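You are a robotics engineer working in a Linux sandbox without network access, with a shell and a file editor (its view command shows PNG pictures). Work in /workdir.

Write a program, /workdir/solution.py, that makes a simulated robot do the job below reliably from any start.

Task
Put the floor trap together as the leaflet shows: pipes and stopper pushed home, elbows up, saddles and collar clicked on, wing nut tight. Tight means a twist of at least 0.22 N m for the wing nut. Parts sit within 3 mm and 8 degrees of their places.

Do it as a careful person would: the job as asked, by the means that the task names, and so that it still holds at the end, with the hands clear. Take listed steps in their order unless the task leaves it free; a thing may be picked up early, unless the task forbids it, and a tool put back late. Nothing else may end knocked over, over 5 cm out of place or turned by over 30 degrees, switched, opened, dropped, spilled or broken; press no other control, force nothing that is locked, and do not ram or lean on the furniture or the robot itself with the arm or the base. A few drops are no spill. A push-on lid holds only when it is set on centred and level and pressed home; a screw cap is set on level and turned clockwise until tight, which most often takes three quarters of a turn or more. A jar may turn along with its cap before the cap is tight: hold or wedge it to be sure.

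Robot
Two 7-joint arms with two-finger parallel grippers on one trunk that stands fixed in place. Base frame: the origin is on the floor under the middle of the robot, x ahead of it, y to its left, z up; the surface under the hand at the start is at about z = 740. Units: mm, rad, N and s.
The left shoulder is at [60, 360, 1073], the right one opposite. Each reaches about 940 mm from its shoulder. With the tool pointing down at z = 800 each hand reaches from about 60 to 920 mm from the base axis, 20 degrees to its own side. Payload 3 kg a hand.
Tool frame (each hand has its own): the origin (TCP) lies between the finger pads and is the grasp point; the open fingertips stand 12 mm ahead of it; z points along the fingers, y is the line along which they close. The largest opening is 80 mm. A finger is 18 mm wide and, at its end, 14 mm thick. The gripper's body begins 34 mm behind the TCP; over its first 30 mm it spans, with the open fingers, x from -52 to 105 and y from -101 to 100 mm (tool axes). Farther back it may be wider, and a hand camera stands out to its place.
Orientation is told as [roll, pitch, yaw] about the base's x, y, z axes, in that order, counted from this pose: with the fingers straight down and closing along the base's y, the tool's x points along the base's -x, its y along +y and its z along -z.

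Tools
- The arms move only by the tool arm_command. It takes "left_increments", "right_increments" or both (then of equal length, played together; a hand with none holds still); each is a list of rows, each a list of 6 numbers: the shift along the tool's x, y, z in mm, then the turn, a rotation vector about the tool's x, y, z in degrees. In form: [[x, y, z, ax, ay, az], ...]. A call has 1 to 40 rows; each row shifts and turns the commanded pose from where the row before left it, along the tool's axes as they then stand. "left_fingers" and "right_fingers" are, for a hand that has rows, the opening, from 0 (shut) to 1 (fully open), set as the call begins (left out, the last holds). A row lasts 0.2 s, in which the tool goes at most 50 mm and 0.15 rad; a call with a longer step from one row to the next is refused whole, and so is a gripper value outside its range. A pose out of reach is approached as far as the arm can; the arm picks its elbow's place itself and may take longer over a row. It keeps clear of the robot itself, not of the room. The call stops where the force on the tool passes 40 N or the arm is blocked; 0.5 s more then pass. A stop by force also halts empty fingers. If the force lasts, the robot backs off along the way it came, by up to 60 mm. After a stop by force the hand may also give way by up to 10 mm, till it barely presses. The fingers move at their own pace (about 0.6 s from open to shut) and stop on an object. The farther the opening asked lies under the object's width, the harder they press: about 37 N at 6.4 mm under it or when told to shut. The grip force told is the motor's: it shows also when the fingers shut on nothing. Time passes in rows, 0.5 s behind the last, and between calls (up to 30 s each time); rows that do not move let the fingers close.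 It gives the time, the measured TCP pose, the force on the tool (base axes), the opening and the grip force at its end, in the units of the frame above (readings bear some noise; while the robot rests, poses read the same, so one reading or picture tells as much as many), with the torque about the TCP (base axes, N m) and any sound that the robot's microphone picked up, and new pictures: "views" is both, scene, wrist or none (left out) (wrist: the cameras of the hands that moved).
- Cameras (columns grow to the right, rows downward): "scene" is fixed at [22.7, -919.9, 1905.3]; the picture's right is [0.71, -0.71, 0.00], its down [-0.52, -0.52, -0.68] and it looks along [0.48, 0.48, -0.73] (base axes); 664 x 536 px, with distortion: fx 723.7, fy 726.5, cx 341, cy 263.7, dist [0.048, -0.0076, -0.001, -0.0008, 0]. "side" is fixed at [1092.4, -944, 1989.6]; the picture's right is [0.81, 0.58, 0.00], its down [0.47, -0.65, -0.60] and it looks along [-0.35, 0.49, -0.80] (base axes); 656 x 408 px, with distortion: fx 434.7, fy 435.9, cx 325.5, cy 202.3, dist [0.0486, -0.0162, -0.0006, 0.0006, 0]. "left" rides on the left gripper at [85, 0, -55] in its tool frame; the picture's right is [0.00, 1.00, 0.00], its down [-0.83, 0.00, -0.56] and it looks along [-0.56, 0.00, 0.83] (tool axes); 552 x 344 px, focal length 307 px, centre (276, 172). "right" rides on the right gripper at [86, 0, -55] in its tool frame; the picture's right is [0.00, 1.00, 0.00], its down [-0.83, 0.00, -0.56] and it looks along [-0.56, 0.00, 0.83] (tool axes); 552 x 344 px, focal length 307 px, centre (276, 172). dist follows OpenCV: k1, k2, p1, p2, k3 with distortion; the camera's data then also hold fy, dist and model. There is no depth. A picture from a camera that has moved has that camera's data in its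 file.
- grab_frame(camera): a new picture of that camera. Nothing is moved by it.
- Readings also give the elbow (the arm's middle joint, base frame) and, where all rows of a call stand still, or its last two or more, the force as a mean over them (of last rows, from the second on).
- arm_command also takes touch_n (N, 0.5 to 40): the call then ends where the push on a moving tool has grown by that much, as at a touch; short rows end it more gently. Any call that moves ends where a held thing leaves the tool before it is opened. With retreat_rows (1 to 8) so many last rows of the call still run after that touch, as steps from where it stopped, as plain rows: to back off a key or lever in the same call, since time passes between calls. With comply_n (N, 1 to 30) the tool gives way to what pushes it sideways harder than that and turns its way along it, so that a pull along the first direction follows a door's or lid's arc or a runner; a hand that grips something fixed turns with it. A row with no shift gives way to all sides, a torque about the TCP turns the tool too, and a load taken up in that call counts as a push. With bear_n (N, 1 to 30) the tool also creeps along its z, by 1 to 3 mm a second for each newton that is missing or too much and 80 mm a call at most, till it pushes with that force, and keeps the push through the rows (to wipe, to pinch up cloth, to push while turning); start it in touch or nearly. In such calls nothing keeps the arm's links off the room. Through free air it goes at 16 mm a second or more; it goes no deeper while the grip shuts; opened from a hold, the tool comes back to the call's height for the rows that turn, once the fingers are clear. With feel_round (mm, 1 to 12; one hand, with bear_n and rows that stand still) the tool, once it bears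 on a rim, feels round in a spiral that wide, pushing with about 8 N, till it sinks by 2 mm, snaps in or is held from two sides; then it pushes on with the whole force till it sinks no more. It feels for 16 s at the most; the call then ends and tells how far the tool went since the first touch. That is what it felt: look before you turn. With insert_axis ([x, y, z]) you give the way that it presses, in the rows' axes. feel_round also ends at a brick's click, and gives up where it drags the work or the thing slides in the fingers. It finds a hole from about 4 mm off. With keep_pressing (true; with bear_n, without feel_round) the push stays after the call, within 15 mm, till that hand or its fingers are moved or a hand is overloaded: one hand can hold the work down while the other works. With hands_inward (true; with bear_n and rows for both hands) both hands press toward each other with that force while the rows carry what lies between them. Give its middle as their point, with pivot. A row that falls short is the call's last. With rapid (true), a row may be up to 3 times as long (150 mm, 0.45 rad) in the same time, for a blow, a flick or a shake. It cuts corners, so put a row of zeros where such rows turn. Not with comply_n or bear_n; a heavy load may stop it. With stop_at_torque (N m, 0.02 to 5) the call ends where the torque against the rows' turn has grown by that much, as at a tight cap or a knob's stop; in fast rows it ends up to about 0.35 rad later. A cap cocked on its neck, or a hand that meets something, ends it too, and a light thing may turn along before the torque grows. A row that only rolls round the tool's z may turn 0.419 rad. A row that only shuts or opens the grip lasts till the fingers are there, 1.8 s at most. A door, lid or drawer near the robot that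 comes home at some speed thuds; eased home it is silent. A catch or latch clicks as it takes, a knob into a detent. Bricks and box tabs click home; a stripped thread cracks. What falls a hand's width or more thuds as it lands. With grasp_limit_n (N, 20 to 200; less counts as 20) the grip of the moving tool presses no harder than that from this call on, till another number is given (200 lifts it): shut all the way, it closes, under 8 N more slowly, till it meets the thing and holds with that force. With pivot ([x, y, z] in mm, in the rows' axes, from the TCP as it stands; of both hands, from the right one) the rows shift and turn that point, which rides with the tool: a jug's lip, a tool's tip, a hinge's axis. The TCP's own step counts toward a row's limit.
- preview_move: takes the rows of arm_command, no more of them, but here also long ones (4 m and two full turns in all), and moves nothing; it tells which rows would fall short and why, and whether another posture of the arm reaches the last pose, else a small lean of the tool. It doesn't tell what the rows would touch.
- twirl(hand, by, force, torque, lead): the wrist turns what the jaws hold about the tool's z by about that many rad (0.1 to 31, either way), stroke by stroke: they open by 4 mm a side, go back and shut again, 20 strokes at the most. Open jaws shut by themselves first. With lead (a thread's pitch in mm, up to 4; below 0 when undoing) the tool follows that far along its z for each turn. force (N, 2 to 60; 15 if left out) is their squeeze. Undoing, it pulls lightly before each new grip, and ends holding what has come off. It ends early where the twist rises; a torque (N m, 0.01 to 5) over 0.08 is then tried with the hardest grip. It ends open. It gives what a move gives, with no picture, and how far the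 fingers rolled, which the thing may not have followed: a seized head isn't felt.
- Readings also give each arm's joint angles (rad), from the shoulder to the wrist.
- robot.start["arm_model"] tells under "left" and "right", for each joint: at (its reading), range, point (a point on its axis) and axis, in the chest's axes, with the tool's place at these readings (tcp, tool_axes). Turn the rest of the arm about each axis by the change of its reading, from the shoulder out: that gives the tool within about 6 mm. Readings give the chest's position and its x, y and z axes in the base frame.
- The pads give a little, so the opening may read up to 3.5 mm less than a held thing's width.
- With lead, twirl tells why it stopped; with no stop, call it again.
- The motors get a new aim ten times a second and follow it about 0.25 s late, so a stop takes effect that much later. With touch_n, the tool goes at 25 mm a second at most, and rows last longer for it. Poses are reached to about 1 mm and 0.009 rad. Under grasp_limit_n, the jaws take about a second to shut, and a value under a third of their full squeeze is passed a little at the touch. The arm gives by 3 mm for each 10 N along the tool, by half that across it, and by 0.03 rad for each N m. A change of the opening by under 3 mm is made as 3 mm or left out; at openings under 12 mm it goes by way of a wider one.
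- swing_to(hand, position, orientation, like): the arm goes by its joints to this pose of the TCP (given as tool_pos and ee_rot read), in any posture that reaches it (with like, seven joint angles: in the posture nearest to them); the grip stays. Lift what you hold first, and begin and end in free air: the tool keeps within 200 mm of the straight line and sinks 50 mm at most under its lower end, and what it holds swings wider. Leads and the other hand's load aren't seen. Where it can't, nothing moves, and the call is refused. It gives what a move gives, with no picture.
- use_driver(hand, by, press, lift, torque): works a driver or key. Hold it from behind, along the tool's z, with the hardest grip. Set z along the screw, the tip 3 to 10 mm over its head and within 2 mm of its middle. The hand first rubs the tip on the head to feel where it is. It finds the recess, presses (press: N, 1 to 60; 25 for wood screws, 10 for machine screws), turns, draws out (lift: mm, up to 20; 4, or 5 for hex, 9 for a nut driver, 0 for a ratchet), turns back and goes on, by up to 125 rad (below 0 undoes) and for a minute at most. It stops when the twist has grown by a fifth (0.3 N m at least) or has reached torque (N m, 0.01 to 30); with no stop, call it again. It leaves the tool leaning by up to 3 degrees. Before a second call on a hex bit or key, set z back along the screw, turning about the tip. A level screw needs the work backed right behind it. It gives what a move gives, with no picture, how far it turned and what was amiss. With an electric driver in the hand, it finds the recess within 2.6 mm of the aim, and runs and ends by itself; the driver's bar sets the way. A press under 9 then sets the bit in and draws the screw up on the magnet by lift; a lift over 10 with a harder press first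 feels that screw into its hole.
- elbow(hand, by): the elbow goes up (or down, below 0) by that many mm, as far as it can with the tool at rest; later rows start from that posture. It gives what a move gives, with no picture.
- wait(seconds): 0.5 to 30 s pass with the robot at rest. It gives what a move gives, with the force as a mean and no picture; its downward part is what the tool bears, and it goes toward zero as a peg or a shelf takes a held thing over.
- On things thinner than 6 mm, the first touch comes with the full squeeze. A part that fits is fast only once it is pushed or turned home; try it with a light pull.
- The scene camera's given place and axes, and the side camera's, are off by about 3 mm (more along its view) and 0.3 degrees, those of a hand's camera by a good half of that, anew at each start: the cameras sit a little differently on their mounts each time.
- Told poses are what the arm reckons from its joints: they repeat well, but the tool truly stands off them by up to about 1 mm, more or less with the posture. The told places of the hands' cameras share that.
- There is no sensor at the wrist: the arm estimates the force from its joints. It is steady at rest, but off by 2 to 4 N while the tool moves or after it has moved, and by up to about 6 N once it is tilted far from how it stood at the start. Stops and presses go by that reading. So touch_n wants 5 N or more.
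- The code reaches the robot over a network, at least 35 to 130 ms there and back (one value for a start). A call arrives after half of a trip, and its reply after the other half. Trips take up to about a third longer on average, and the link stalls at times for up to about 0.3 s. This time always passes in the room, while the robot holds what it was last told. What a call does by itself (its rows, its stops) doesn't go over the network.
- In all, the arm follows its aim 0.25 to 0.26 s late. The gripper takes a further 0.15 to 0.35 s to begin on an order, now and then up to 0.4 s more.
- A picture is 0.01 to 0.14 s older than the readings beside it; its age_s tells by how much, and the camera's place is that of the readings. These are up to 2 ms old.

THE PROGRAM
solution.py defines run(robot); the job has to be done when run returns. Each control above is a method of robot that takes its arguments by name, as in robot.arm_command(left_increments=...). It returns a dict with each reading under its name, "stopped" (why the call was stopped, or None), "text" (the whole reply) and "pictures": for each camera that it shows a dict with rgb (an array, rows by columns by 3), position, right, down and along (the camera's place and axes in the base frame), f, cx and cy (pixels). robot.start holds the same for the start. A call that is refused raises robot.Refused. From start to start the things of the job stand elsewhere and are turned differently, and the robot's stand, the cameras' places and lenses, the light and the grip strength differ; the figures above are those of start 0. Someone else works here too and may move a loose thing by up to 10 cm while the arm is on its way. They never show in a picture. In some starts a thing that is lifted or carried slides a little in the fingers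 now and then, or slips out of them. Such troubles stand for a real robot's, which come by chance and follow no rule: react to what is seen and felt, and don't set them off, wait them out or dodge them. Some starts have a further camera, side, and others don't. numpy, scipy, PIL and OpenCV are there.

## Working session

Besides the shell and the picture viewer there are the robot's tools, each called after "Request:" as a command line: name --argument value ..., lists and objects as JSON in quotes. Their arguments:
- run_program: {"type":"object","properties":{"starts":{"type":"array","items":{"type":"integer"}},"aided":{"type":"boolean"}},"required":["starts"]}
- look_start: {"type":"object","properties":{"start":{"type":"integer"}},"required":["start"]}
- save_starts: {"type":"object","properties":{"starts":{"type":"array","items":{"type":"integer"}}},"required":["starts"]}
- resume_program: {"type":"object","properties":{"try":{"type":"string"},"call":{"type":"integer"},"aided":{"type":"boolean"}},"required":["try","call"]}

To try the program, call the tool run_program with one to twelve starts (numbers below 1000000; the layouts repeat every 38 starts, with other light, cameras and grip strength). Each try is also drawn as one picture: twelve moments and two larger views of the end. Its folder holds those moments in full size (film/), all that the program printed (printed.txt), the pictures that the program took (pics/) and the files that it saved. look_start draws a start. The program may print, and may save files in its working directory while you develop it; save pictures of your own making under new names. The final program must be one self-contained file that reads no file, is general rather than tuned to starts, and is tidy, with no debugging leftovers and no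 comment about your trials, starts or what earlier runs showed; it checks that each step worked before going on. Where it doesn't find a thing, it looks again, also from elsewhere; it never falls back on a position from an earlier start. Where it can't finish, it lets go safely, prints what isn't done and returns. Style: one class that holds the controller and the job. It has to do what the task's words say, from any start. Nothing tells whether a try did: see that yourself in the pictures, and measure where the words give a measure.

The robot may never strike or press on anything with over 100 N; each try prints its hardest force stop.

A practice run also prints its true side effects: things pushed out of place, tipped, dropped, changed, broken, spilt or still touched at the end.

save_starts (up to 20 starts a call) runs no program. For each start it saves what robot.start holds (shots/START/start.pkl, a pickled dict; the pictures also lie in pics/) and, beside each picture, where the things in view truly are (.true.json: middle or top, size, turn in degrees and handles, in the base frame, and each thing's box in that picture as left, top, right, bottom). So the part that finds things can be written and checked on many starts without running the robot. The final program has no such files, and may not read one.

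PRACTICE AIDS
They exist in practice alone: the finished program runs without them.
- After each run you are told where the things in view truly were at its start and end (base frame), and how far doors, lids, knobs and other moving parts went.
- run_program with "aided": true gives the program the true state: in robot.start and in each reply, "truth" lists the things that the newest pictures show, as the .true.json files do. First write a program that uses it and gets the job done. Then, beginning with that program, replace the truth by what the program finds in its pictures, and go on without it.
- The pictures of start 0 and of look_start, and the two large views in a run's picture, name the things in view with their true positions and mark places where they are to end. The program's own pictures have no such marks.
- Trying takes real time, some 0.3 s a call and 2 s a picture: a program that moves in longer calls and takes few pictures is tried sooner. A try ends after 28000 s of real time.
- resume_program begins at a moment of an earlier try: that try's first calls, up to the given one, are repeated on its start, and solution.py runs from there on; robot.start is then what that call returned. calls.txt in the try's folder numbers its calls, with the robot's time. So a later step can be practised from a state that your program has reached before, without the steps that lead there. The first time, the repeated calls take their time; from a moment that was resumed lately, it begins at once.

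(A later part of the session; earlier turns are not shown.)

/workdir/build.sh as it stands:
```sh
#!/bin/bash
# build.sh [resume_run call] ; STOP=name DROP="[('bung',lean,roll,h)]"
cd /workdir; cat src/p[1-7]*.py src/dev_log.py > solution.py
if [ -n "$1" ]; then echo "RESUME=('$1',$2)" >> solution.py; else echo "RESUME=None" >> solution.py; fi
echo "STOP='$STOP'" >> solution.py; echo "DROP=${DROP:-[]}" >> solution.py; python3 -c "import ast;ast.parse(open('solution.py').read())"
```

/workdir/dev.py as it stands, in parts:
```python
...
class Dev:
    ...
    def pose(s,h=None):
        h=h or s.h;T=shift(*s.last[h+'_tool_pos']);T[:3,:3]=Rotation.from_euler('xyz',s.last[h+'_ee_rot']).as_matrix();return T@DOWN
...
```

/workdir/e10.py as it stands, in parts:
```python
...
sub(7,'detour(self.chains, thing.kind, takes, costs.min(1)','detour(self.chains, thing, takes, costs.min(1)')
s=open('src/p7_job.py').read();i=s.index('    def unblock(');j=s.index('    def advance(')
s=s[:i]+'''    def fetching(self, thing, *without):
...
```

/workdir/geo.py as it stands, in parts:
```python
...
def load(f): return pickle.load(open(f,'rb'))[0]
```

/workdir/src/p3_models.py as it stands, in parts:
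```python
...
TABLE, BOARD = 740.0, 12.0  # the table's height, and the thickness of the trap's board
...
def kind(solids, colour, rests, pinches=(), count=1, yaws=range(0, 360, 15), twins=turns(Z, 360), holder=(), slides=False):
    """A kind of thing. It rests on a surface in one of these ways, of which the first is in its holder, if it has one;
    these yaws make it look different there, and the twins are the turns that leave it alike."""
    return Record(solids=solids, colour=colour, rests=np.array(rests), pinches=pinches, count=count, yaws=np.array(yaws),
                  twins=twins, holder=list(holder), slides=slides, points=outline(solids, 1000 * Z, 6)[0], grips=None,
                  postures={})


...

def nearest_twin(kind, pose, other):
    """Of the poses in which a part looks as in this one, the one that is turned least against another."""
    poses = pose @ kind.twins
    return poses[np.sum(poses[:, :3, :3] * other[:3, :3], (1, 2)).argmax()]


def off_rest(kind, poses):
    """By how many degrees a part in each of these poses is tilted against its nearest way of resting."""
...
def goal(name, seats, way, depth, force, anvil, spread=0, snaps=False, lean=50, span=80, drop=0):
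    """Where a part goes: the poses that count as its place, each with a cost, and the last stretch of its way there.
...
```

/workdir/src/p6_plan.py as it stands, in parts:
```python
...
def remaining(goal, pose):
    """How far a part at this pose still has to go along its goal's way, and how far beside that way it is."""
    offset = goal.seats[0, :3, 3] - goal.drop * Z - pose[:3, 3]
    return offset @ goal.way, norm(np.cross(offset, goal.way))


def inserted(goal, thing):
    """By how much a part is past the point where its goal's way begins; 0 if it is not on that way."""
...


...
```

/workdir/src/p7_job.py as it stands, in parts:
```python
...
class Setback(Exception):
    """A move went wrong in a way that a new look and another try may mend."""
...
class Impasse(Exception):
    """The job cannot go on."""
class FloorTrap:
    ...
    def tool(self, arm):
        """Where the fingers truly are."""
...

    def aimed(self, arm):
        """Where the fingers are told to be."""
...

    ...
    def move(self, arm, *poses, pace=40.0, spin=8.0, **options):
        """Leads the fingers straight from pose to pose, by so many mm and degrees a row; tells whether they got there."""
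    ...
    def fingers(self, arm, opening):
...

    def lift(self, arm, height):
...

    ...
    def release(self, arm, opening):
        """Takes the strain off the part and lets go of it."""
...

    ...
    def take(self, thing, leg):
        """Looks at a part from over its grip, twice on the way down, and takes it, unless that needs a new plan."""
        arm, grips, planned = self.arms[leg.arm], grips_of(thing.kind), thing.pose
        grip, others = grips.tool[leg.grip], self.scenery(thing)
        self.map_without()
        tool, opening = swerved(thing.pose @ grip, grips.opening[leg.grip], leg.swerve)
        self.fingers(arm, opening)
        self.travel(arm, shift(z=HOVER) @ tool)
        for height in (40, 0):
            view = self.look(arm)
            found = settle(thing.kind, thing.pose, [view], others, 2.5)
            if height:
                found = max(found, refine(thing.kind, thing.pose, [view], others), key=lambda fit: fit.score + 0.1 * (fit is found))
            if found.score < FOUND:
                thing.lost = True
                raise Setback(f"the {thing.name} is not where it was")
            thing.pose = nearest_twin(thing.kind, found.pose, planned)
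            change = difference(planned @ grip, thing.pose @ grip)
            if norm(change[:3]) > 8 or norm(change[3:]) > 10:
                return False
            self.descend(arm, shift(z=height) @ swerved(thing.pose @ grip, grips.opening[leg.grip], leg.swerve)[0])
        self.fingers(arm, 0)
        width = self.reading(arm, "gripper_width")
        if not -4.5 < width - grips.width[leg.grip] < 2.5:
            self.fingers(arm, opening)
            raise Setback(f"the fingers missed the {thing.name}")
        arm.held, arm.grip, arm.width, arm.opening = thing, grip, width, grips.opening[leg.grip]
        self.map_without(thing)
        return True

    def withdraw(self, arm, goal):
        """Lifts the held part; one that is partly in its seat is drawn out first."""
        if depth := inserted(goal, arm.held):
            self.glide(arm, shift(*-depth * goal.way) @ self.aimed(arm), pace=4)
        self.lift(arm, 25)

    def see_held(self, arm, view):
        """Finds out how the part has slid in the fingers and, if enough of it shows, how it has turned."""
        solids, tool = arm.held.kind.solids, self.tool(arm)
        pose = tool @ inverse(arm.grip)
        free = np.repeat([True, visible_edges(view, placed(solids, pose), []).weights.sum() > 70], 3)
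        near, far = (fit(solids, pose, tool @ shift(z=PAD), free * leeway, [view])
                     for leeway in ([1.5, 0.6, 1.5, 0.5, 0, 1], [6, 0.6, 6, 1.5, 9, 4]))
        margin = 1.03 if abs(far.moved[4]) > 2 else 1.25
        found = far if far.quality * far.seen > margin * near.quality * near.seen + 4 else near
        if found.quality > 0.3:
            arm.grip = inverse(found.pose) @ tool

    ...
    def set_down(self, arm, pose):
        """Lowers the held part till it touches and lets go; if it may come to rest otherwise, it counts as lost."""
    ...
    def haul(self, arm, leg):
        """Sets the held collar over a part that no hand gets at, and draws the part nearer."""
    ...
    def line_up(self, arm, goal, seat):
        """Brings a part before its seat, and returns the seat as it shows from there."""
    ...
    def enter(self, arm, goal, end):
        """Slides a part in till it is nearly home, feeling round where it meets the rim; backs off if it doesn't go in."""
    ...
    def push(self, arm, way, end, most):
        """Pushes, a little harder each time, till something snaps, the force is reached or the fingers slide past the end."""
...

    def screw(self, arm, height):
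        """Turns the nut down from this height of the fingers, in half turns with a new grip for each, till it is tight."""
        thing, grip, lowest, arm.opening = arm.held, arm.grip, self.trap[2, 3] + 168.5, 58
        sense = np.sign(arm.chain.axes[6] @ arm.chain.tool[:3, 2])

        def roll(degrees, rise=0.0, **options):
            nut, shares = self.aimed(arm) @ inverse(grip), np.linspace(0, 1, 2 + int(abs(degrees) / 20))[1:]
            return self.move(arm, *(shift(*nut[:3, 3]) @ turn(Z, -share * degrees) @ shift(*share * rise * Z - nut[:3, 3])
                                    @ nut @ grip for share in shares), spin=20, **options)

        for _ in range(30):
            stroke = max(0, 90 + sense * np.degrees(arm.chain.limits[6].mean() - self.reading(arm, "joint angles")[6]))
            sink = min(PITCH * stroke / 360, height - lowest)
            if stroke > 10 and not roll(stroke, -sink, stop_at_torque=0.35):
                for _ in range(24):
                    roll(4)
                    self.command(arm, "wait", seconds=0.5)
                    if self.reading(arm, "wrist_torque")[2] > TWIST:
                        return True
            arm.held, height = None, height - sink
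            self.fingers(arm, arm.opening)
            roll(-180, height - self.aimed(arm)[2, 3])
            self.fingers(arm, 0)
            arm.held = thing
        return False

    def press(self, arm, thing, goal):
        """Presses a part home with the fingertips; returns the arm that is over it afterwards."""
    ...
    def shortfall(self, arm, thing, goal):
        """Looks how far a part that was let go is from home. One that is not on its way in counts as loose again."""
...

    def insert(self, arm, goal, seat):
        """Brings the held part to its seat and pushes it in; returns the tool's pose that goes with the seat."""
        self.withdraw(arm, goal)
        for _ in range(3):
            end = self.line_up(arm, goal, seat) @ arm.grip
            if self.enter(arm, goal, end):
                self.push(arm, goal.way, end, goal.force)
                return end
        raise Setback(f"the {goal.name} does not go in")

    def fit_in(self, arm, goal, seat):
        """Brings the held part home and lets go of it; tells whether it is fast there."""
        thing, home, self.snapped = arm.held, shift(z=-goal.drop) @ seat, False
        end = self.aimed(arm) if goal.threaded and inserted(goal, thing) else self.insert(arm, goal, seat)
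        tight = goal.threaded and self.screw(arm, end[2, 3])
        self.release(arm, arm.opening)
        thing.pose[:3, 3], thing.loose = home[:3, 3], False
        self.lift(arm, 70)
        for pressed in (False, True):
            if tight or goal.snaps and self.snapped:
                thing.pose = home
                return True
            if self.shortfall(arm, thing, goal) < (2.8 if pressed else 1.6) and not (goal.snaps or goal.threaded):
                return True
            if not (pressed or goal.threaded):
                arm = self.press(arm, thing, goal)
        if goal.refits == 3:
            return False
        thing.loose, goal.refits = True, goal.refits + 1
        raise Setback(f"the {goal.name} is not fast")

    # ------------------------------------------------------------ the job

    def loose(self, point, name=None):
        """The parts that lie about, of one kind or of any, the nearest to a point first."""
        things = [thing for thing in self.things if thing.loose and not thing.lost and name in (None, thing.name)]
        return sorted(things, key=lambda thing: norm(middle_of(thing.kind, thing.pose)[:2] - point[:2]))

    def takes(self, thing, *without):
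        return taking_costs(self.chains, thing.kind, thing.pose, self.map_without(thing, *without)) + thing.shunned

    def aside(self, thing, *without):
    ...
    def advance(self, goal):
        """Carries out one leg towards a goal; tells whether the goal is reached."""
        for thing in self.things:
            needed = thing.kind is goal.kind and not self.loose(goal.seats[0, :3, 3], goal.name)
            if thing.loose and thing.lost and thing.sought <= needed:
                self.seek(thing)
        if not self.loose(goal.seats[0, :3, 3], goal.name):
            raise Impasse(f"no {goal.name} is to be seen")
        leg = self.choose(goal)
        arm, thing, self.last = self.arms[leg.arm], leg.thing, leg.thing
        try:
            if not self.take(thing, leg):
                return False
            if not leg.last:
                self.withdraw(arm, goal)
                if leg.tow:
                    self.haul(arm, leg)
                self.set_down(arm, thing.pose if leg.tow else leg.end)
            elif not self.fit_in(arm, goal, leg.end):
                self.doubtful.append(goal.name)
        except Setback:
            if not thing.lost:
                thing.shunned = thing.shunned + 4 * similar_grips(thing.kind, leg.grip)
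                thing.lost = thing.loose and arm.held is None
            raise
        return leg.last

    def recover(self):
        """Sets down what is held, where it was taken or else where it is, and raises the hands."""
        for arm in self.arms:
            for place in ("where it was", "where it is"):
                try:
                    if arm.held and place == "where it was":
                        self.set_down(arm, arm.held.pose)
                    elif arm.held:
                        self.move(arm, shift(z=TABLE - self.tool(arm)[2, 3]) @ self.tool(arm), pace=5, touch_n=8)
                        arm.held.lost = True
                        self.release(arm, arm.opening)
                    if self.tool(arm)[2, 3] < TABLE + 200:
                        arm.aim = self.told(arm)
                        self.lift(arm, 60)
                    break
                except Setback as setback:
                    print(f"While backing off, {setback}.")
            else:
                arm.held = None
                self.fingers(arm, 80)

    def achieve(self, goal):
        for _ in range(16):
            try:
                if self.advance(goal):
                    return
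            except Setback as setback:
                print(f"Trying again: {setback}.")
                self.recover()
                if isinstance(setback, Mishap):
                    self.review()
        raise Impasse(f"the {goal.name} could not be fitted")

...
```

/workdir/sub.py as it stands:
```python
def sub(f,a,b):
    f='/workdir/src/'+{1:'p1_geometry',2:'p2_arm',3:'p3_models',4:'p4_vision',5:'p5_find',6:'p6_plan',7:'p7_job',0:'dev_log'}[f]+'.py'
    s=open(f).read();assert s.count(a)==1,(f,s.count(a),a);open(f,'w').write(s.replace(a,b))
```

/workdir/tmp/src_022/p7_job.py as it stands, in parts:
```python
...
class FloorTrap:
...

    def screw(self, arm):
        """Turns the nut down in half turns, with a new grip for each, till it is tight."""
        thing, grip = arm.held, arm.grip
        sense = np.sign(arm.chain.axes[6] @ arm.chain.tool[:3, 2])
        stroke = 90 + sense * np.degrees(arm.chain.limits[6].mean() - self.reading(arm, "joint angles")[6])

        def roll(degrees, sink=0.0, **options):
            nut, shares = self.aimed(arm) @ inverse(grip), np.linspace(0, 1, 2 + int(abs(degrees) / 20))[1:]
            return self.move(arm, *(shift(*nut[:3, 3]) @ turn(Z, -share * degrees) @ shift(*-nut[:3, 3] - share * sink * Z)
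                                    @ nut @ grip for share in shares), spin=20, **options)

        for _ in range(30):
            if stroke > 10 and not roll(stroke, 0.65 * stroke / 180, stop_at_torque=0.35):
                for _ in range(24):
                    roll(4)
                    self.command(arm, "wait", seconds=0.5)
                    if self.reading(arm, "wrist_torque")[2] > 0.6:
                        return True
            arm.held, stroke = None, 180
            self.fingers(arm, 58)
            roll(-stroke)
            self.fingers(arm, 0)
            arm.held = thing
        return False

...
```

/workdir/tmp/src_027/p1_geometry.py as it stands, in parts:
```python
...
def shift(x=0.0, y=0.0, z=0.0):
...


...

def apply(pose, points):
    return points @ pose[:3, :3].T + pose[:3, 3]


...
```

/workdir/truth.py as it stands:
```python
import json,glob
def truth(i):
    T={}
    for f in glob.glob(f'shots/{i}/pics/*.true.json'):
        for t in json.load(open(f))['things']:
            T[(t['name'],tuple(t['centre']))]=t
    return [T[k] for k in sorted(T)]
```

```bash
cd /workdir; cat > e12.py <<'EOF'
from sub import sub
import re
s=open('src/p7_job.py').read()
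def between(a,b):
    i=s.index(a);return s[i:s.index(b,i)]
sub(7,between('    def withdraw(','    def see_held('),'''    def withdraw(self, arm, goal):
        """Lifts the held part, out of its seat if it is partly in. Tells whether it came, or else withstood the pull."""
        start, depth = self.aimed(arm), inserted(goal, arm.held)
        if depth and not self.move(arm, shift(*-depth * goal.way) @ start, pace=2, touch_n=20):
            self.move(arm, start)
            self.snapped = remaining(goal, arm.held.pose)[0] < 1.6
            return False
        self.lift(arm, 25)
        return True

''')
sub(7,between('    def insert(','    # ------------------------------------------------------------ the job'),'''    def fit_in(self, arm, goal, seat):
        """Brings the held part to its seat and pushes it in."""
        self.snapped = False
        for _ in range(3):
            end = self.line_up(arm, goal, seat) @ arm.grip
            if self.enter(arm, goal, end):
                self.push(arm, goal.way, end, goal.force)
                return
        raise Setback(f"the {goal.name} does not go in")

    def secure(self, arm, goal):
        """Lets go of a part that is held in its seat, and makes sure that it is fast; tells whether it is."""
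        thing, tight = arm.held, goal.threaded and self.screw(arm)
        self.release(arm, arm.opening)
        home = shift(z=-goal.drop) @ nearest((goal.seats[:, None] @ goal.kind.twins).reshape(-1, 4, 4), thing.pose)
        thing.pose[:3, 3], thing.loose = home[:3, 3], False
        self.lift(arm, 70)
        for pressed in (False, True):
            if tight or goal.snaps and self.snapped:
                thing.pose = home
                return True
            if self.shortfall(arm, thing, goal) < (2.8 if pressed else 1.6) and not (goal.snaps or goal.threaded):
                return True
            if not (pressed or goal.threaded):
                arm = self.press(arm, thing, goal)
        if goal.refits == 3:
            return False
        thing.loose, goal.refits = True, goal.refits + 1
        raise Setback(f"the {goal.name} is not fast")

''')
sub(7,'''    def screw(self, arm, height):
        """Turns the nut down from this height of the fingers, in half turns with a new grip for each, till it is tight."""
        thing, grip, lowest, arm.opening = arm.held, arm.grip, self.trap[2, 3] + 168.5, 58
''','''    def screw(self, arm):
        """Turns the nut down, in half turns with a new grip for each; tells whether it got tight."""
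        thing, grip, arm.opening = arm.held, arm.grip, 58
        lowest = self.trap[2, 3] + 168.5
        height = max(lowest, self.tool(arm)[2, 3] + 0.5)
''')
sub(7,between('            if not leg.last:\n                self.withdraw','        except Setback:\n            if not thing.lost'),'''            came = self.withdraw(arm, goal)
            if came and not leg.last:
                if leg.tow:
                    self.haul(arm, leg)
                self.set_down(arm, thing.pose if leg.tow else leg.end)
                return False
            if came:
                self.fit_in(arm, goal, leg.end)
            if not self.secure(arm, goal):
                self.doubtful.append(goal.name)
            return True
''')
sub(7,'''            raise
        return leg.last
''','''            raise
''')
sub(7,between('    def recover(','    def achieve('),'''    def recover(self):
        """Sets down what is held, where it was taken or else where it is, and raises the hands."""
        for arm in self.arms:
            with suppress(Setback):
                if arm.held:
                    self.set_down(arm, arm.held.pose)
            with suppress(Setback):
                if arm.held:
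                    self.move(arm, shift(z=TABLE - self.tool(arm)[2, 3]) @ self.tool(arm), pace=5, touch_n=8)
                    arm.held.lost = True
                    self.release(arm, arm.opening)
            for opening in (80, arm.opening, 80):
                if self.tool(arm)[2, 3] > TABLE + 200 or self.move(arm, shift(z=60) @ self.tool(arm), pace=5, touch_n=15):
                    break
                self.fingers(arm, opening)
            else:
                raise Impasse(f"the {arm.hand} hand is caught")

''')
sub(3,'''def nearest_twin(kind, pose, other):
    """Of the poses in which a part looks as in this one, the one that is turned least against another."""
    poses = pose @ kind.twins
    return poses[np.sum(poses[:, :3, :3] * other[:3, :3], (1, 2)).argmax()]


''','')
sub(1,'''def apply(pose, points):''','''def least_turned(poses, other):
    """The one of these poses that is turned least against another."""
    return poses[np.sum(poses[:, :3, :3] * other[:3, :3], (1, 2)).argmax()]


def apply(pose, points):''')
sub(7,'nearest_twin(thing.kind, found.pose, planned)','least_turned(found.pose @ thing.kind.twins, planned)')
sub(7,'nearest((goal.seats','least_turned((goal.seats')
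EOF
python3 e12.py && ./build.sh; grep -n "nearest_twin\|fit_in\|def take\|def screw" *.py src/*.py | grep -v "^e[0-9]\|^solution" | head -20; cat t9.py | head -70
```

```text
t28.py:11:        out.append(next((i for i,(sc,P) in enumerate(G) if norm(middle_of(k,P)-middle_of(k,Q))<9 and norm(difference(nearest_twin(k,P,Q),Q)[3:])<(24 if fallen else 15)),99))
t29.py:10:    def take_stock(self):
t9.py:5:    def take_stock(self):
t9.py:13:    def take(self,thing,leg):
t9.py:17:    def fit_in(self,arm,goal,seat):t=arm.held;t.pose=shift(z=-goal.drop)@seat;t.loose=False;arm.held=None;return True
src/dev_log.py:44:    def take_stock(s):
src/dev_log.py:70:    def take(s,thing,leg):
src/dev_log.py:93:    def screw(s,*a):
src/p7_job.py:236:    def take_stock(self):
src/p7_job.py:289:    def take(self, thing, leg):
src/p7_job.py:410:    def screw(self, arm):
src/p7_job.py:465:    def fit_in(self, arm, goal, seat):
src/p7_job.py:502:    def takes(self, thing, *without):
src/p7_job.py:605:                self.fit_in(arm, goal, leg.end)
from lab import *
from truth import truth
st=pickle.load(open('shots/0/start.pkl','rb'))
class Mock(FloorTrap):
    def take_stock(self):
        T=truth(self.s);self.trap=true_trap(T);self.fixed=placed(KINDS['trap'].solids,self.trap);self.line=''
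        self.things=[Record(name=NAMES[t['name']],kind=KINDS[NAMES[t['name']]],pose=true_poses(t)[0],judged=None,sought=0,shunned=0,lost=False,loose=t['name']!='leaflet') for t in T]
        if not any(t.name=='leaflet' for t in self.things): self.things.append(Record(name='leaflet',kind=KINDS['leaflet'],pose=shift(*(self.trap[:2,3]+[240,30]),740)@KINDS['leaflet'].rests[0],lost=False,loose=False,sought=0))
        for t in self.things:self.fixed+=placed(t.kind.holder,t.pose@inverse(t.kind.rests[0]))
        for g in self.goals:g.seats,g.way=self.trap@g.seats,self.trap[:3,:3]@g.way
        self.goals=[g for i,g in enumerate(self.goals) if sum(t.kind is g.kind for t in self.things)>sum(h.kind is g.kind for h in self.goals[:i])]
        self.line='%2d (%d,%d) n%d'%(self.s,*self.trap[:2,3],len(self.things));self.legs=0
    def take(self,thing,leg):
        g=grips_of(thing.kind).tool[leg.grip];self.legs+=1
        self.line+=' %s%s:%s%.0f(%d>%d)%s'%('' if thing.kind is self.goals[0].kind else '*',thing.name[:3],'rl'[leg.arm],leg.cost,leaning(thing.pose@g),leaning(leg.end@g),'s%d,%d,%.1f'%tuple(leg.swerve) if leg.swerve.any() else '');self.arms[leg.arm].held=thing;return True
    def set_down(self,arm,pose):arm.held.pose=pose;arm.held=None
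    def fit_in(self,arm,goal,seat):t=arm.held;t.pose=shift(z=-goal.drop)@seat;t.loose=False;arm.held=None;return True
    def haul(self,arm,leg):leg.tow.load.pose=shift(*0.92*leg.tow.haul)@leg.tow.load.pose;arm.held=None;self.line+='HAUL%s'%leg.tow.haul.round()
    def park(self,arm):pass
    def recover(self):raise SystemError
if __name__=='__main__':
  import io,contextlib
  for s in [int(a) for a in sys.argv[1:]] or range(38):
    m=Mock(Record(start=st));m.s=s;t0=time.time();o=io.StringIO()
    with contextlib.redirect_stdout(o):
        try:m.assemble()
        except SystemError:pass
    print(m.line,'legs',m.legs,'t%.0f'%(time.time()-t0),'' if 'put together' in o.getvalue() else '!!! '+o.getvalue().strip(),flush=True)
```

```bash
cd /workdir; python3 - <<'EOF'
s=open('t9.py').read()
s=s.replace("t.loose=False;arm.held=None;return True","t.loose=False;arm.held=None\n    def secure(self,arm,goal):return True\n    def withdraw(self,arm,goal):return True")
s=s.replace("leg.tow.load.pose;arm.held=None;","leg.tow.load.pose;")
open('t9.py','w').write(s)
EOF
export OMP_NUM_THREADS=1; (nohup python3 t9.py > tmp/plan38b.txt 2>&1 &) ; ./build.sh 027_start30 789; tail -3 solution.py
```

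```text
RESUME=('027_start30',789)
STOP=''
DROP=[]
```

Request:
resume_program --try "runs/027_start30" --call 789

```text
start 30: the program ran to its end; ended at 1696 s after 102 calls; force stops 0; side effects: none; picture: runs/028_start30/film.png
truly, at the start (base frame, mm): test bung middle [607.0, 490.0, 756.0], turned 143.0 degrees; test bung middle [892.0, 228.0, 756.0], turned 143.0 degrees; test bung middle [710.0, 220.0, 756.0], turned -105.0 degrees; siphon baffle middle [782.0, -305.0, 787.0], turned -90.0 degrees; sealing lid middle [576.0, -535.0, 752.0], turned -87.0 degrees; inlet branch middle [552.0, 316.0, 777.0], turned 164.0 degrees; pipe saddle middle [721.0, -533.0, 748.0], turned 154.0 degrees; inlet branch middle [632.0, 361.0, 777.0], turned -178.0 degrees; pipe saddle middle [866.0, -292.0, 748.0], turned 8.0 degrees; inlet branch middle [723.0, 334.0, 777.0], turned 170.0 degrees; pipe saddle middle [883.0, -109.0, 748.0], turned -53.0 degrees; blanking stopper middle [881.0, 148.0, 763.0], turned -176.0 degrees; outlet pipe middle [818.0, 345.0, 772.0], turned -180.0 degrees; riser collar middle [865.0, -484.0, 759.0], turned 131.0 degrees; wing nut middle [512.0, -209.0, 750.0], turned 105.0 degrees
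truly, at the end (base frame, mm): test bung middle [568.0, -122.0, 831.0], turned 90.0 degrees; test bung middle [744.0, 118.0, 831.0], turned 91.0 degrees; test bung middle [744.0, -179.0, 831.0], turned -91.0 degrees; siphon baffle middle [719.0, -30.0, 830.0], turned 90.0 degrees; sealing lid middle [695.0, -30.0, 892.0], turned -27.0 degrees; inlet branch middle [598.0, -100.0, 791.0], turned -54.0 degrees; pipe saddle middle [612.0, -91.0, 784.0], turned 36.0 degrees; inlet branch middle [732.0, 84.0, 791.0], turned 162.0 degrees; pipe saddle middle [727.0, 68.0, 784.0], turned 72.0 degrees; inlet branch middle [732.0, -144.0, 791.0], turned 18.0 degrees; pipe saddle middle [727.0, -128.0, 784.0], turned -72.0 degrees; blanking stopper middle [630.0, 17.0, 777.0], turned -126.0 degrees; outlet pipe middle [804.0, -30.0, 814.0], turned 90.0 degrees; riser collar middle [695.0, -30.0, 868.0], turned 169.0 degrees; wing nut middle [695.0, -30.0, 915.0], turned -109.0 degrees
```

```bash
cd /workdir; grep -v "screw l.*w5[0-9]\|screw r.*w5[0-9]" runs/028_start30/log.txt | cut -c1-150 | head -70; cat tmp/plan38b.txt | cut -c1-330 | head -5
```

```text
#789 t1476 TAKE nut l [ 512. -209.  750.] cost 7.0 w43 lean 0>0 sw [0. 0. 0.] [580. 120. 752.]
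   grab keys ['stopped', 'text', 'taken', 'pictures']
   seen [ 0.6 -0.5  0.1] q0.63 w 42.6
   held [-0.3  0.1  0.1 -0.   0.   0. ] q 0.67/111 0.70/110
   #808 arm_command l [580.5 120.8 772.9] F[2 1 0] T-0.02 w42.6 row 11 (left): F changed by as much as was asked; the commanded pose now lies on the r
#811 t1524 TAKE nut l [580. 120. 762.] cost 0.1 w18 lean 0>0 sw [0. 0. 0.] home
   seen [0.2 0.3 0.2] q0.71 w 17.0
   held [-0.3  0.2  0.2 -0.   0.   0. ] q 0.67/83 0.67/79
   seat [0.2 0.2 0.3] q0.67/164
   held [-0.4 -0.1  0.3  0.  -0.  -0.3] q 0.71/84 0.74/83
   seat [1.2 0.2 0.6] q0.61/146
   #828 enter l [696.3 -29.1 936.6] F[-3  1  7] T-0.06 w17.0  
   #829 enter l [695.  -29.6 927.4] F[1 0 1] T-0.02 w17.0 row 3 (left): it sank and bears again, or is held from two sides the left tool went since th
   ahead -1.6 True
   push False calls 3 F [-1.2  1.4  6.9] ahead -1.6
   #833 screw l [695.9 -29.6 926.9] F[-1  3  8] T-0.04 w17.0  
   #836 screw l [694.7 -29.9 927.2] F[ 0  4 -1] T-0.09 w17.0  
   #837 screw l [695.6 -29.7 926.9] F[-2  0  0] T0.02 w17.0  
   #840 screw l [695.  -29.9 926.8] F[ 0  3 -1] T-0.13 w17.0  
   #841 screw l [695.6 -29.8 926.2] F[-3 -1  0] T-0.10 w17.0  
   #844 screw l [695.3 -29.9 926.1] F[2 2 0] T-0.11 w17.0  
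   #845 screw l [695.2 -29.9 925.5] F[-2  0  0] T0.00 w17.0  
   #848 screw l [695.  -30.  925.8] F[0 0 0] T-0.11 w17.0  
   #849 screw l [695.5 -29.9 925.1] F[-3  0  0] T-0.02 w17.0  
   #852 screw l [695.  -29.9 925.2] F[0 2 0] T-0.06 w17.0  
   #853 screw l [695.3 -29.9 924.6] F[-2  0  0] T-0.15 w17.0  
   #856 screw l [695.2 -29.9 924.3] F[ 1  3 -1] T0.03 w17.0  
   #857 screw l [695.2 -29.9 923.7] F[-2  0  0] T0.09 w17.0  
   #860 screw l [695.2 -29.9 923.4] F[0 1 0] T-0.03 w17.0  
   #861 screw l [695.2 -29.9 923. ] F[-3  0  2] T-0.11 w17.0  
   #864 screw l [695.1 -30.  923.3] F[0 1 0] T0.02 w17.0  
   #865 screw l [695.2 -29.8 922.7] F[ 0 -1  0] T0.00 w17.0  
   #868 screw l [695.2 -29.9 922.5] F[0 4 0] T-0.18 w17.0  
   #869 screw l [695.4 -29.9 921.9] F[-2  0  0] T0.02 w17.0  
   #872 screw l [695.4 -29.8 921.6] F[0 2 1] T-0.09 w17.0  
   #873 screw l [695.1 -30.3 920.8] F[-4 -1  0] T-0.14 w17.0  
   #876 screw l [695.4 -30.  921.1] F[4 3 0] T-0.15 w17.0  
   #877 screw l [695.2 -29.9 920.4] F[-4  2  1] T-0.18 w17.0  
   #880 screw l [695.2 -29.9 920.6] F[0 3 0] T0.11 w16.6  
   #881 screw l [695.6 -29.5 920.4] F[2 0 0] T0.13 w16.3 row 10 (left): the torque grew by the amount asked 
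   #882 screw l [695.4 -29.7 920.4] F[0 1 2] T0.28 w16.6  
   #883 screw l [695.4 -29.7 920.4] F[0 1 1] T0.20 w16.6  
   #884 screw l [695.1 -29.9 920.4] F[ 1 -1  1] T0.65 w17.0  
   #885 screw l [695.1 -29.9 920.4] F[ 0 -1  1] T0.62 w17.0  
   tight True
The floor trap is put together.
#891 t1696 end pics 7 cpu 4
 0 (695,-80) n16 *bun:l15(40>40) baf:r1(7>10) out:l7(1>2) out:r2(12>14) sto:l3(19>19) bra:l6(13>13) bra:r1(3>0) bra:l2(3>0) bra:l1(3>0) sad:r17(13>13) sad:r12(26>64) sad:r1(10>10) sad:r17(3>3) sad:l12(26>64) sad:l1(10>10) sad:r12(26>64) sad:r1(10>10) bun:r1(10>10) bun:l1(0>0) bun:l1(0>0) col:r4(30>30) lid:r1(0>0) nut:r0(0>0) leg
 1 (644,70) n16 *bun:l5(0>0) *bra:l6(3>3) baf:r1(7>10) out:l1(1>0) sto:l3(19>19) bra:r1(3>0) bra:l2(3>0) bra:l1(3>0) sad:r13(15>75) sad:r1(10>10) sad:l12(26>64) sad:l1(10>10) sad:r12(21>69) sad:r1(10>10) bun:l1(4>4) bun:l1(0>0) bun:l1(5>4) col:r3(19>20) lid:r1(0>0) nut:l2(0>0) legs 20 t18 
 2 (644,-80) n16 *bun:r24(0>0)s-15,0,-0.7 baf:r1(7>10) out:l4(11>31) sto:l7(10>10) sto:l3(19>19) bra:l6(3>3) bra:r1(3>0) bra:l1(3>0) bra:l1(3>0) sad:r20(5>5) sad:r12(26>64) sad:r1(10>10) sad:r17(3>3) sad:l12(26>64) sad:l1(10>10) sad:r13(15>75) sad:r1(10>10) bun:r1(0>0) bun:l1(0>0) bun:l1(0>0) col:r3(20>20) lid:r1(0>0) nut:r0(0>0
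 3 (644,-80) n16 *bun:l7(15>15) baf:r1(7>10) out:l5(1>2) out:r1(2>0) sto:l3(19>19) bra:r5(12>10) bra:l2(3>0) bra:l1(3>0) sad:r17(6>5) sad:r12(26>64) sad:r1(10>10) sad:r12(26>64) sad:l1(10>10) sad:r12(26>64) sad:r1(10>10) bun:r1(0>0) bun:r1(0>0) bun:l1(0>0) col:r3(19>20) lid:r1(0>0) nut:r5(10>10) nut:r0(0>0) legs 22 t20 
 4 (644,-80) n16 *sad:r18(5>5) baf:r1(7>10) out:l5(1>2) out:r1(2>0) sto:l7(0>0) sto:l3(19>19) bra:l6(3>3) bra:r1(3>0) bra:l2(3>0) bra:l1(3>0) sad:r1(10>10) sad:r12(26>64) sad:l1(10>10) sad:r12(26>64) sad:r1(10>10) bun:l7(14>14) bun:r1(0>0) bun:l1(0>0) bun:l1(0>0) col:r3(19>19) lid:r1(0>0) nut:r0(0>0) legs 22 t19 
```

```bash
cd /workdir; for d in runs/0[12]*; do [ -f $d/log.txt ] && grep -B40 -A8 "slipped out" $d/log.txt | awk -v d=$d '/TAKE/{t=$0} /left the tool/{l=$0} /slipped out/{split(t,a," "); printf "%s | %s %s %s %s %s | %s\n", substr(d,6), a[4],a[5],a[6] a[7],a[8],a[9], substr(l,4,52); l=""; w=1} /seek/&&w{print "      ", $0; w=0}' ; done | cut -c1-150 | head -90
```

```text
022_start4 | saddle l [520.360. 769.] cost | #439 arm_command l [615.1 257.9 860.3] F[ 1 -1  0] T
023_start13 | saddle r [520. -340. 769.] | #469 arm_command r [ 561.3 -157.2  917.7] F[ 1 -2  0
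       #484 t955 seek saddle [ 618. -248.  759.] tilt 0
023_start4 | stopper l [803.151. 763.] cost | #206 arm_command l [665.7  84.9 840.9] F[2 2 1] T-0.
       #223 t476 seek stopper [691.  93. 775.] tilt 0
023_start4 | branch r [600.180. 776.] cost | #278 arm_command r [711.3   4.8 931.7] F[-3 -1 -1] T
       #298 t623 seek branch [690. 114. 771.] tilt 101
023_start4 | branch l [592.309. 776.] cost | #389 arm_command l [617.1 325.5 859.8] F[ 0  0 -1] T
       #405 t831 seek branch [541. 335. 771.] tilt 52
024_start2 | saddle r [497. -339. 747.] | #617 arm_command r [ 530.4 -340.   814.8] F[ 0 -2  0
       #677 t1356 seek saddle [ 500. -361.  748.] tilt 1
024_start20 | lid r [664. -359. 752.] | #640 arm_command r [ 728.4 -248.9  870. ] F[2 2 1] T
       #701 t1270 seek lid [ 709. -288.  753.] tilt 0
024_start22 | outlet l [600.140. 779.] cost | #166 arm_command l [587.7 141.6 817.5] F[ 1 -1  0] T
       #224 t465 seek outlet [599. 136. 779.] tilt 0
024_start29 | bung r [787.-28. 756.] cost | #109 arm_command r [ 601.4 -555.9  834.8] F[0 0 0] T
       #171 t379 seek bung [ 704. -517.  756.] tilt 1
024_start29 | saddle r [817. -190. 748.] | #385 arm_command r [ 819.9 -169.7  781. ] F[-2  2 -2
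       #446 t886 seek saddle [ 816. -190.  747.] tilt 0
024_start37 | collar r [793. -459. 759.] | #659 arm_command r [ 783.  -340.6  843.8] F[ 1  4 -2
       #720 t1321 seek collar [ 813. -408.  759.] tilt 0
024_start4 | branch l [515.275. 776.] cost | #358 arm_command l [557.6 226.1 848.7] F[0 0 2] T-0.
       #416 t803 seek branch [467. 243. 762.] tilt 92
024_start4 | bung l [580.160. 756.] cost | #705 arm_command l [615.  136.5 832.5] F[0 1 0] T-0.
       #764 t1507 seek bung [611. 154. 756.] tilt 1
024_start4 | collar r [901. -424. 759.] | #854 arm_command r [ 876.4 -356.1  976.9] F[-2 -4  1
       #914 t1790 seek collar [ 863. -391.  759.] tilt 0
025_start23 | branch l [514.298. 776.] cost | #274 arm_command l [579.1 184.4 870.3] F[-1  0  1] T
       #332 t617 seek branch [628. 241. 763.] tilt 89
025_start23 | branch l [628.241. 763.] cost | #343 arm_command l [668.2 305.3 849.8] F[0 0 1] T0.0
       #400 t766 seek branch [655. 247. 763.] tilt 89
025_start7 | baffle r [781. -354. 787.] | #267 arm_command r [ 782.4 -354.8  857.4] F[1 2 0] T
       #329 t749 seek baffle [ 776. -357.  786.] tilt 2
027_start16 | outlet l [818.445. 771.] cost | #152 arm_command l [810.  453.7 869.7] F[2 0 0] T0.0
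       #210 t449 seek outlet [819. 401. 771.] tilt 5
027_start30 |      | #933 screw l [695.9 -28.2 926.5] F[-6  1  0] T-0.17 
       #997 t1828 seek nut [695. -30. 914.] tilt 1
027_start30 | nut l [695.-30. 914.] cost | 
```

```bash
cd /workdir; grep TAKE runs/027_start10/log.txt | cut -c1-100; DROP="[('baffle',0,0,70),('outlet',70,0,60),('stopper',70,0,50),('saddle',0,50,60),('bung',75,0,40),('collar',60,0,80),('lid',0,70,80),('nut',70,0,40)]" ./build.sh 027_start10 $(grep -m1 TAKE runs/027_start10/log.txt | cut -d' ' -f1 | tr -d '#'); tail -3 solution.py
```

```text
#98 t200 TAKE saddle r [838. -61. 769.] cost 8.1 w28 lean 10>10 sw [0. 0. 0.] [ 600. -360.  740.]
#117 t270 TAKE baffle r [ 781. -305.  787.] cost 0.5 w32 lean 8>10 sw [0. 0. 0.] home
#139 t319 TAKE outlet l [817. 345. 771.] cost 7.0 w50 lean 2>3 sw [0. 0. 0.] [600. 100. 779.]
#159 t359 TAKE outlet r [600. 100. 779.] cost 3.3 w50 lean 20>27 sw [0. 0. 0.] home
#190 t414 TAKE stopper l [802. 249. 763.] cost 2.5 w45 lean 20>20 sw [0. 0. 0.] home
#222 t466 TAKE branch l [643. 225. 776.] cost 5.7 w47 lean 3>3 sw [0. 0. 0.] [ 562. -160.  777.]
#239 t498 TAKE branch r [ 600. -160.  788.] cost 1.1 w47 lean 3>0 sw [0. 0. 0.] home
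#276 t553 TAKE branch l [558. 338. 776.] cost 1.6 w47 lean 3>0 sw [0. 0. 0.] home
#311 t602 TAKE branch l [639. 389. 776.] cost 1.1 w47 lean 3>0 sw [0. 0. 0.] home
#343 t646 TAKE saddle r [ 554. -294.  748.] cost 11.8 w28 lean 26>65 sw [0. 0. 0.] [ 580. -280.  740
#365 t692 TAKE saddle r [ 580. -280.  769.] cost 0.8 w28 lean 10>10 sw [0. 0. 0.] home
#395 t738 TAKE saddle r [ 600. -360.  769.] cost 4.8 w28 lean 0>0 sw [0. 0. 0.] [580. 100. 752.]
#412 t771 TAKE saddle l [580. 100. 781.] cost 0.8 w28 lean 10>10 sw [0. 0. 0.] home
#443 t823 TAKE saddle r [ 556. -428.  748.] cost 12.2 w28 lean 21>70 sw [0. 0. 0.] [ 580. -540.  740
#464 t868 TAKE saddle r [ 580. -540.  769.] cost 0.8 w28 lean 10>10 sw [0. 0. 0.] home
#494 t909 TAKE bung l [862. 122. 756.] cost 6.5 w30 lean 15>15 sw [0. 0. 0.] [580. 120. 752.]
#516 t957 TAKE bung r [580. 120. 768.] cost 0.6 w12 lean 0>0 sw [0. 0. 0.] home
#557 t1038 TAKE bung l [577. 231. 756.] cost 0.6 w12 lean 0>0 sw [0. 0. 0.] home
#597 t1110 TAKE bung l [899. 341. 756.] cost 1.7 w12 lean 15>15 sw [0. 0. 0.] home
#633 t1173 TAKE collar r [ 898. -459.  759.] cost 2.8 w10 lean 20>20 sw [0. 0. 0.] home
#680 t1252 TAKE lid r [ 677. -435.  752.] cost 0.7 w32 lean 0>0 sw [0. 0. 0.] home
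#712 t1307 TAKE nut r [ 643. -312.  750.] cost 0.1 w18 lean 0>0 sw [0. 0. 0.] home
RESUME=('027_start10',98)
STOP=''
DROP=[('baffle',0,0,70),('outlet',70,0,60),('stopper',70,0,50),('saddle',0,50,60),('bung',75,0,40),('collar',60,0,80),('lid',0,70,80),('nut',70,0,40)]
```

Request:
resume_program --try "runs/027_start10" --call 98

```text
start 10: the program crashed; ended at 273 s after 33 calls; force stops 0; side effects: none; picture: runs/029_start10/film.png
truly, at the start (base frame, mm): test bung middle [577.0, 231.0, 756.0], turned -179.0 degrees; test bung middle [862.0, 122.0, 756.0], turned 45.0 degrees; test bung middle [900.0, 340.0, 756.0], turned -6.0 degrees; siphon baffle middle [781.0, -305.0, 787.0], turned -90.0 degrees; sealing lid middle [677.0, -436.0, 752.0], turned -97.0 degrees; inlet branch middle [559.0, 338.0, 777.0], turned -175.0 degrees; pipe saddle middle [554.0, -294.0, 748.0], turned 141.0 degrees; inlet branch middle [639.0, 388.0, 777.0], turned 172.0 degrees; pipe saddle middle [556.0, -428.0, 748.0], turned 17.0 degrees; inlet branch middle [643.0, 225.0, 777.0], turned -179.0 degrees; pipe saddle middle [838.0, -62.0, 769.0], turned 16.0 degrees; blanking stopper middle [802.0, 247.0, 763.0], turned 154.0 degrees; outlet pipe middle [818.0, 344.0, 772.0], turned -180.0 degrees; riser collar middle [898.0, -459.0, 759.0], turned -106.0 degrees; wing nut middle [643.0, -312.0, 750.0], turned -77.0 degrees
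truly, at the end (base frame, mm): test bung middle [577.0, 231.0, 756.0], turned -179.0 degrees; test bung middle [862.0, 122.0, 756.0], turned 45.0 degrees; test bung middle [900.0, 340.0, 756.0], turned -6.0 degrees; siphon baffle middle [783.0, -302.0, 787.0], turned -90.0 degrees; sealing lid middle [677.0, -436.0, 752.0], turned -97.0 degrees; inlet branch middle [559.0, 338.0, 777.0], turned -175.0 degrees; pipe saddle middle [554.0, -294.0, 748.0], turned 141.0 degrees; inlet branch middle [639.0, 388.0, 777.0], turned 172.0 degrees; pipe saddle middle [556.0, -428.0, 748.0], turned 17.0 degrees; inlet branch middle [643.0, 225.0, 777.0], turned -179.0 degrees; pipe saddle middle [600.0, -360.0, 769.0], turned -180.0 degrees; blanking stopper middle [802.0, 247.0, 763.0], turned 154.0 degrees; outlet pipe middle [818.0, 344.0, 772.0], turned -180.0 degrees; riser collar middle [898.0, -459.0, 759.0], turned -106.0 degrees; wing nut middle [643.0, -312.0, 750.0], turned -77.0 degrees; leaflet middle [1029.0, 24.0, 873.0], turned -85.0 degrees
Traceback (most recent call last):
  File "solution.py", line 1629, in achieve
    if self.advance(goal):
       ~~~~~~~~~~~~^^^^^^
  File "solution.py", line 1723, in advance
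    return super().advance(goal)
           ~~~~~~~~~~~~~~~^^^^^^
  File "solution.py", line 1598, in advance
    self.fit_in(arm, goal, leg.end)
    ~~~~~~~~~~~^^^^^^^^^^^^^^^^^^^^
  File "solution.py", line 1462, in fit_in
    end = self.line_up(arm, goal, seat) @ arm.grip
          ~~~~~~~~~~~~^^^^^^^^^^^^^^^^^
  File "solution.py", line 1761, in line_up
    s.glide(arm,shift(z=h)@t);s.move(arm,to);th=arm.held;th.pose=s.tool(arm)@inverse(arm.grip);arm.held=None;th.lost=True;s.fingers(arm,80);raise Setback('dev drop')
                                                                                                                                            ^^^^^^^^^^^^^^^^^^^^^^^^^
<run_path>.Setback: dev drop

During handling of the above exception, another exception occurred:

Traceback (most recent call last):
  File "solution.py", line 1765, in run
    try:d.assemble()
        ~~~~~~~~~~^^
  File "solution.py", line 1642, in assemble
    self.achieve(self.goals[0])
    ~~~~~~~~~~~~^^^^^^^^^^^^^^^
  File "solution.py", line 1633, in achieve
    self.recover()
    ~~~~~~~~~~~~^^
  File "solution.py", line 1619, in recover
    for opening in (80, arm.opening, 80):
                        ^^^^^^^^^^^
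AttributeError: 'types.SimpleNamespace' object has no attribute 'opening'
```

```bash
cd /workdir; python3 - <<'EOF'
from sub import sub
sub(0,'for a in s.arms:a.wood=np.r_[a.wood[:3],a.wood[0]-a.wood[2]/5]','for a in s.arms:a.opening=getattr(a,"opening",80.0)')
EOF
DROP="[('baffle',0,40,70),('outlet',70,0,60),('stopper',70,0,50),('saddle',0,50,60),('bung',75,0,40),('collar',60,0,80),('lid',0,70,80),('nut',70,0,40)]" ./build.sh 027_start10 117; grep -c . tmp/plan38b.txt; grep '!!!' tmp/plan38b.txt | cut -c1-20,200-
```

```text
40
 7 (694,-80) n16 *co6(0>0) *col:r11(0>0) *col:r6(0>0) legs 16 t138 !!! Stopping: the baffle could not be fitted.
30 (695,-30) n16 baf10) legs 14 t18 !!! Stopping: no grip leads the saddle to its place.
```

Request:
resume_program --try "runs/027_start10" --call 117

```text
start 10: the program ran to its end; ended at 355 s after 32 calls; force stops 0; side effects: none; picture: runs/030_start10/film.png
truly, at the start (base frame, mm): test bung middle [577.0, 231.0, 756.0], turned -179.0 degrees; test bung middle [862.0, 122.0, 756.0], turned 45.0 degrees; test bung middle [900.0, 340.0, 756.0], turned -6.0 degrees; siphon baffle middle [781.0, -305.0, 787.0], turned -90.0 degrees; sealing lid middle [677.0, -436.0, 752.0], turned -97.0 degrees; inlet branch middle [559.0, 338.0, 777.0], turned -175.0 degrees; pipe saddle middle [554.0, -294.0, 748.0], turned 141.0 degrees; inlet branch middle [639.0, 388.0, 777.0], turned 172.0 degrees; pipe saddle middle [556.0, -428.0, 748.0], turned 17.0 degrees; inlet branch middle [643.0, 225.0, 777.0], turned -179.0 degrees; pipe saddle middle [838.0, -62.0, 769.0], turned 16.0 degrees; blanking stopper middle [802.0, 247.0, 763.0], turned 154.0 degrees; outlet pipe middle [818.0, 344.0, 772.0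], turned -180.0 degrees; riser collar middle [898.0, -459.0, 759.0], turned -106.0 degrees; wing nut middle [643.0, -312.0, 750.0], turned -77.0 degrees
truly, at the end (base frame, mm): test bung middle [577.0, 231.0, 756.0], turned -179.0 degrees; test bung middle [862.0, 122.0, 756.0], turned 45.0 degrees; test bung middle [900.0, 340.0, 756.0], turned -6.0 degrees; siphon baffle middle [746.0, -155.0, 766.0], turned -175.0 degrees; sealing lid middle [677.0, -436.0, 752.0], turned -97.0 degrees; inlet branch middle [559.0, 338.0, 777.0], turned -175.0 degrees; pipe saddle middle [554.0, -294.0, 748.0], turned 141.0 degrees; inlet branch middle [639.0, 388.0, 777.0], turned 172.0 degrees; pipe saddle middle [556.0, -428.0, 748.0], turned 17.0 degrees; inlet branch middle [643.0, 225.0, 777.0], turned -179.0 degrees; pipe saddle middle [600.0, -360.0, 769.0], turned 180.0 degrees; blanking stopper middle [802.0, 247.0, 763.0], turned 154.0 degrees; outlet pipe middle [818.0, 344.0, 772.0], turned -180.0 degrees; riser collar middle [898.0, -459.0, 759.0], turned -106.0 degrees; wing nut middle [643.0, -312.0, 750.0], turned -77.0 degrees
```

```bash
cd /workdir; cut -c1-200 runs/030_start10/log.txt; sed -n 8p tmp/plan38b.txt | cut -c1-500; grep "^30" tmp/plan38b.txt | cut -c1-500; grep -v "^ *[0-9]" tmp/plan38b.txt | head -5; ls runs/030_start10/pics | tail -5
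```

```text
#117 t270 TAKE baffle r [ 781. -305.  787.] cost 0.5 w32 lean 8>10 sw [0. 0. 0.] home
   grab keys ['stopped', 'text', 'taken', 'pictures']
   seen [ 0.7 -0.   0.1] q0.51 w 31.4
#127 t294 DROP ('baffle', 0, 40, 70)
Trying again: dev drop.
#147 t331 search baffle 4 1.10[ 746 -154  766][1.  0.  0.3]
#147 t331 seek baffle [ 746. -154.  766.] tilt 71
Stopping: no grip leads the baffle to its place.
Not done: baffle, outlet, stopper, branch, branch, branch, saddle, saddle, saddle, bung, bung, bung, collar, lid, nut
#149 t355 end pics 6 cpu 20
 7 (694,-80) n16 *col:r11(0>0) *col:r6(0>0) *col:r11(0>0) *col:r6(0>0) *col:r11(0>0) *col:r6(0>0) *col:r11(0>0) *col:r6(0>0) *col:r11(0>0) *col:r6(0>0) *col:r11(0>0) *col:r6(0>0) *col:r11(0>0) *col:r6(0>0) *col:r11(0>0) *col:r6(0>0) legs 16 t138 !!! Stopping: the baffle could not be fitted.
30 (695,-30) n16 baf:r1(7>10) out:l8(1>2) out:r3(19>26) sto:l8(19>19) sto:l3(19>19) bra:l6(3>3) bra:r1(3>0) bra:l2(3>0) bra:l1(3>0) sad:r17(3>3) sad:r12(26>64) sad:r1(10>10) sad:r12(21>69) sad:l1(10>10) legs 14 t18 !!! Stopping: no grip leads the saddle to its place.
Not done: baffle, outlet, stopper, branch, branch, branch, saddle, saddle, saddle, bung, bung, bung, collar, lid, nut
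Not done: saddle, bung, bung, bung, collar, lid, nut
173_right.png
177_right.json
177_right.png
182_right.json
182_right.png
```

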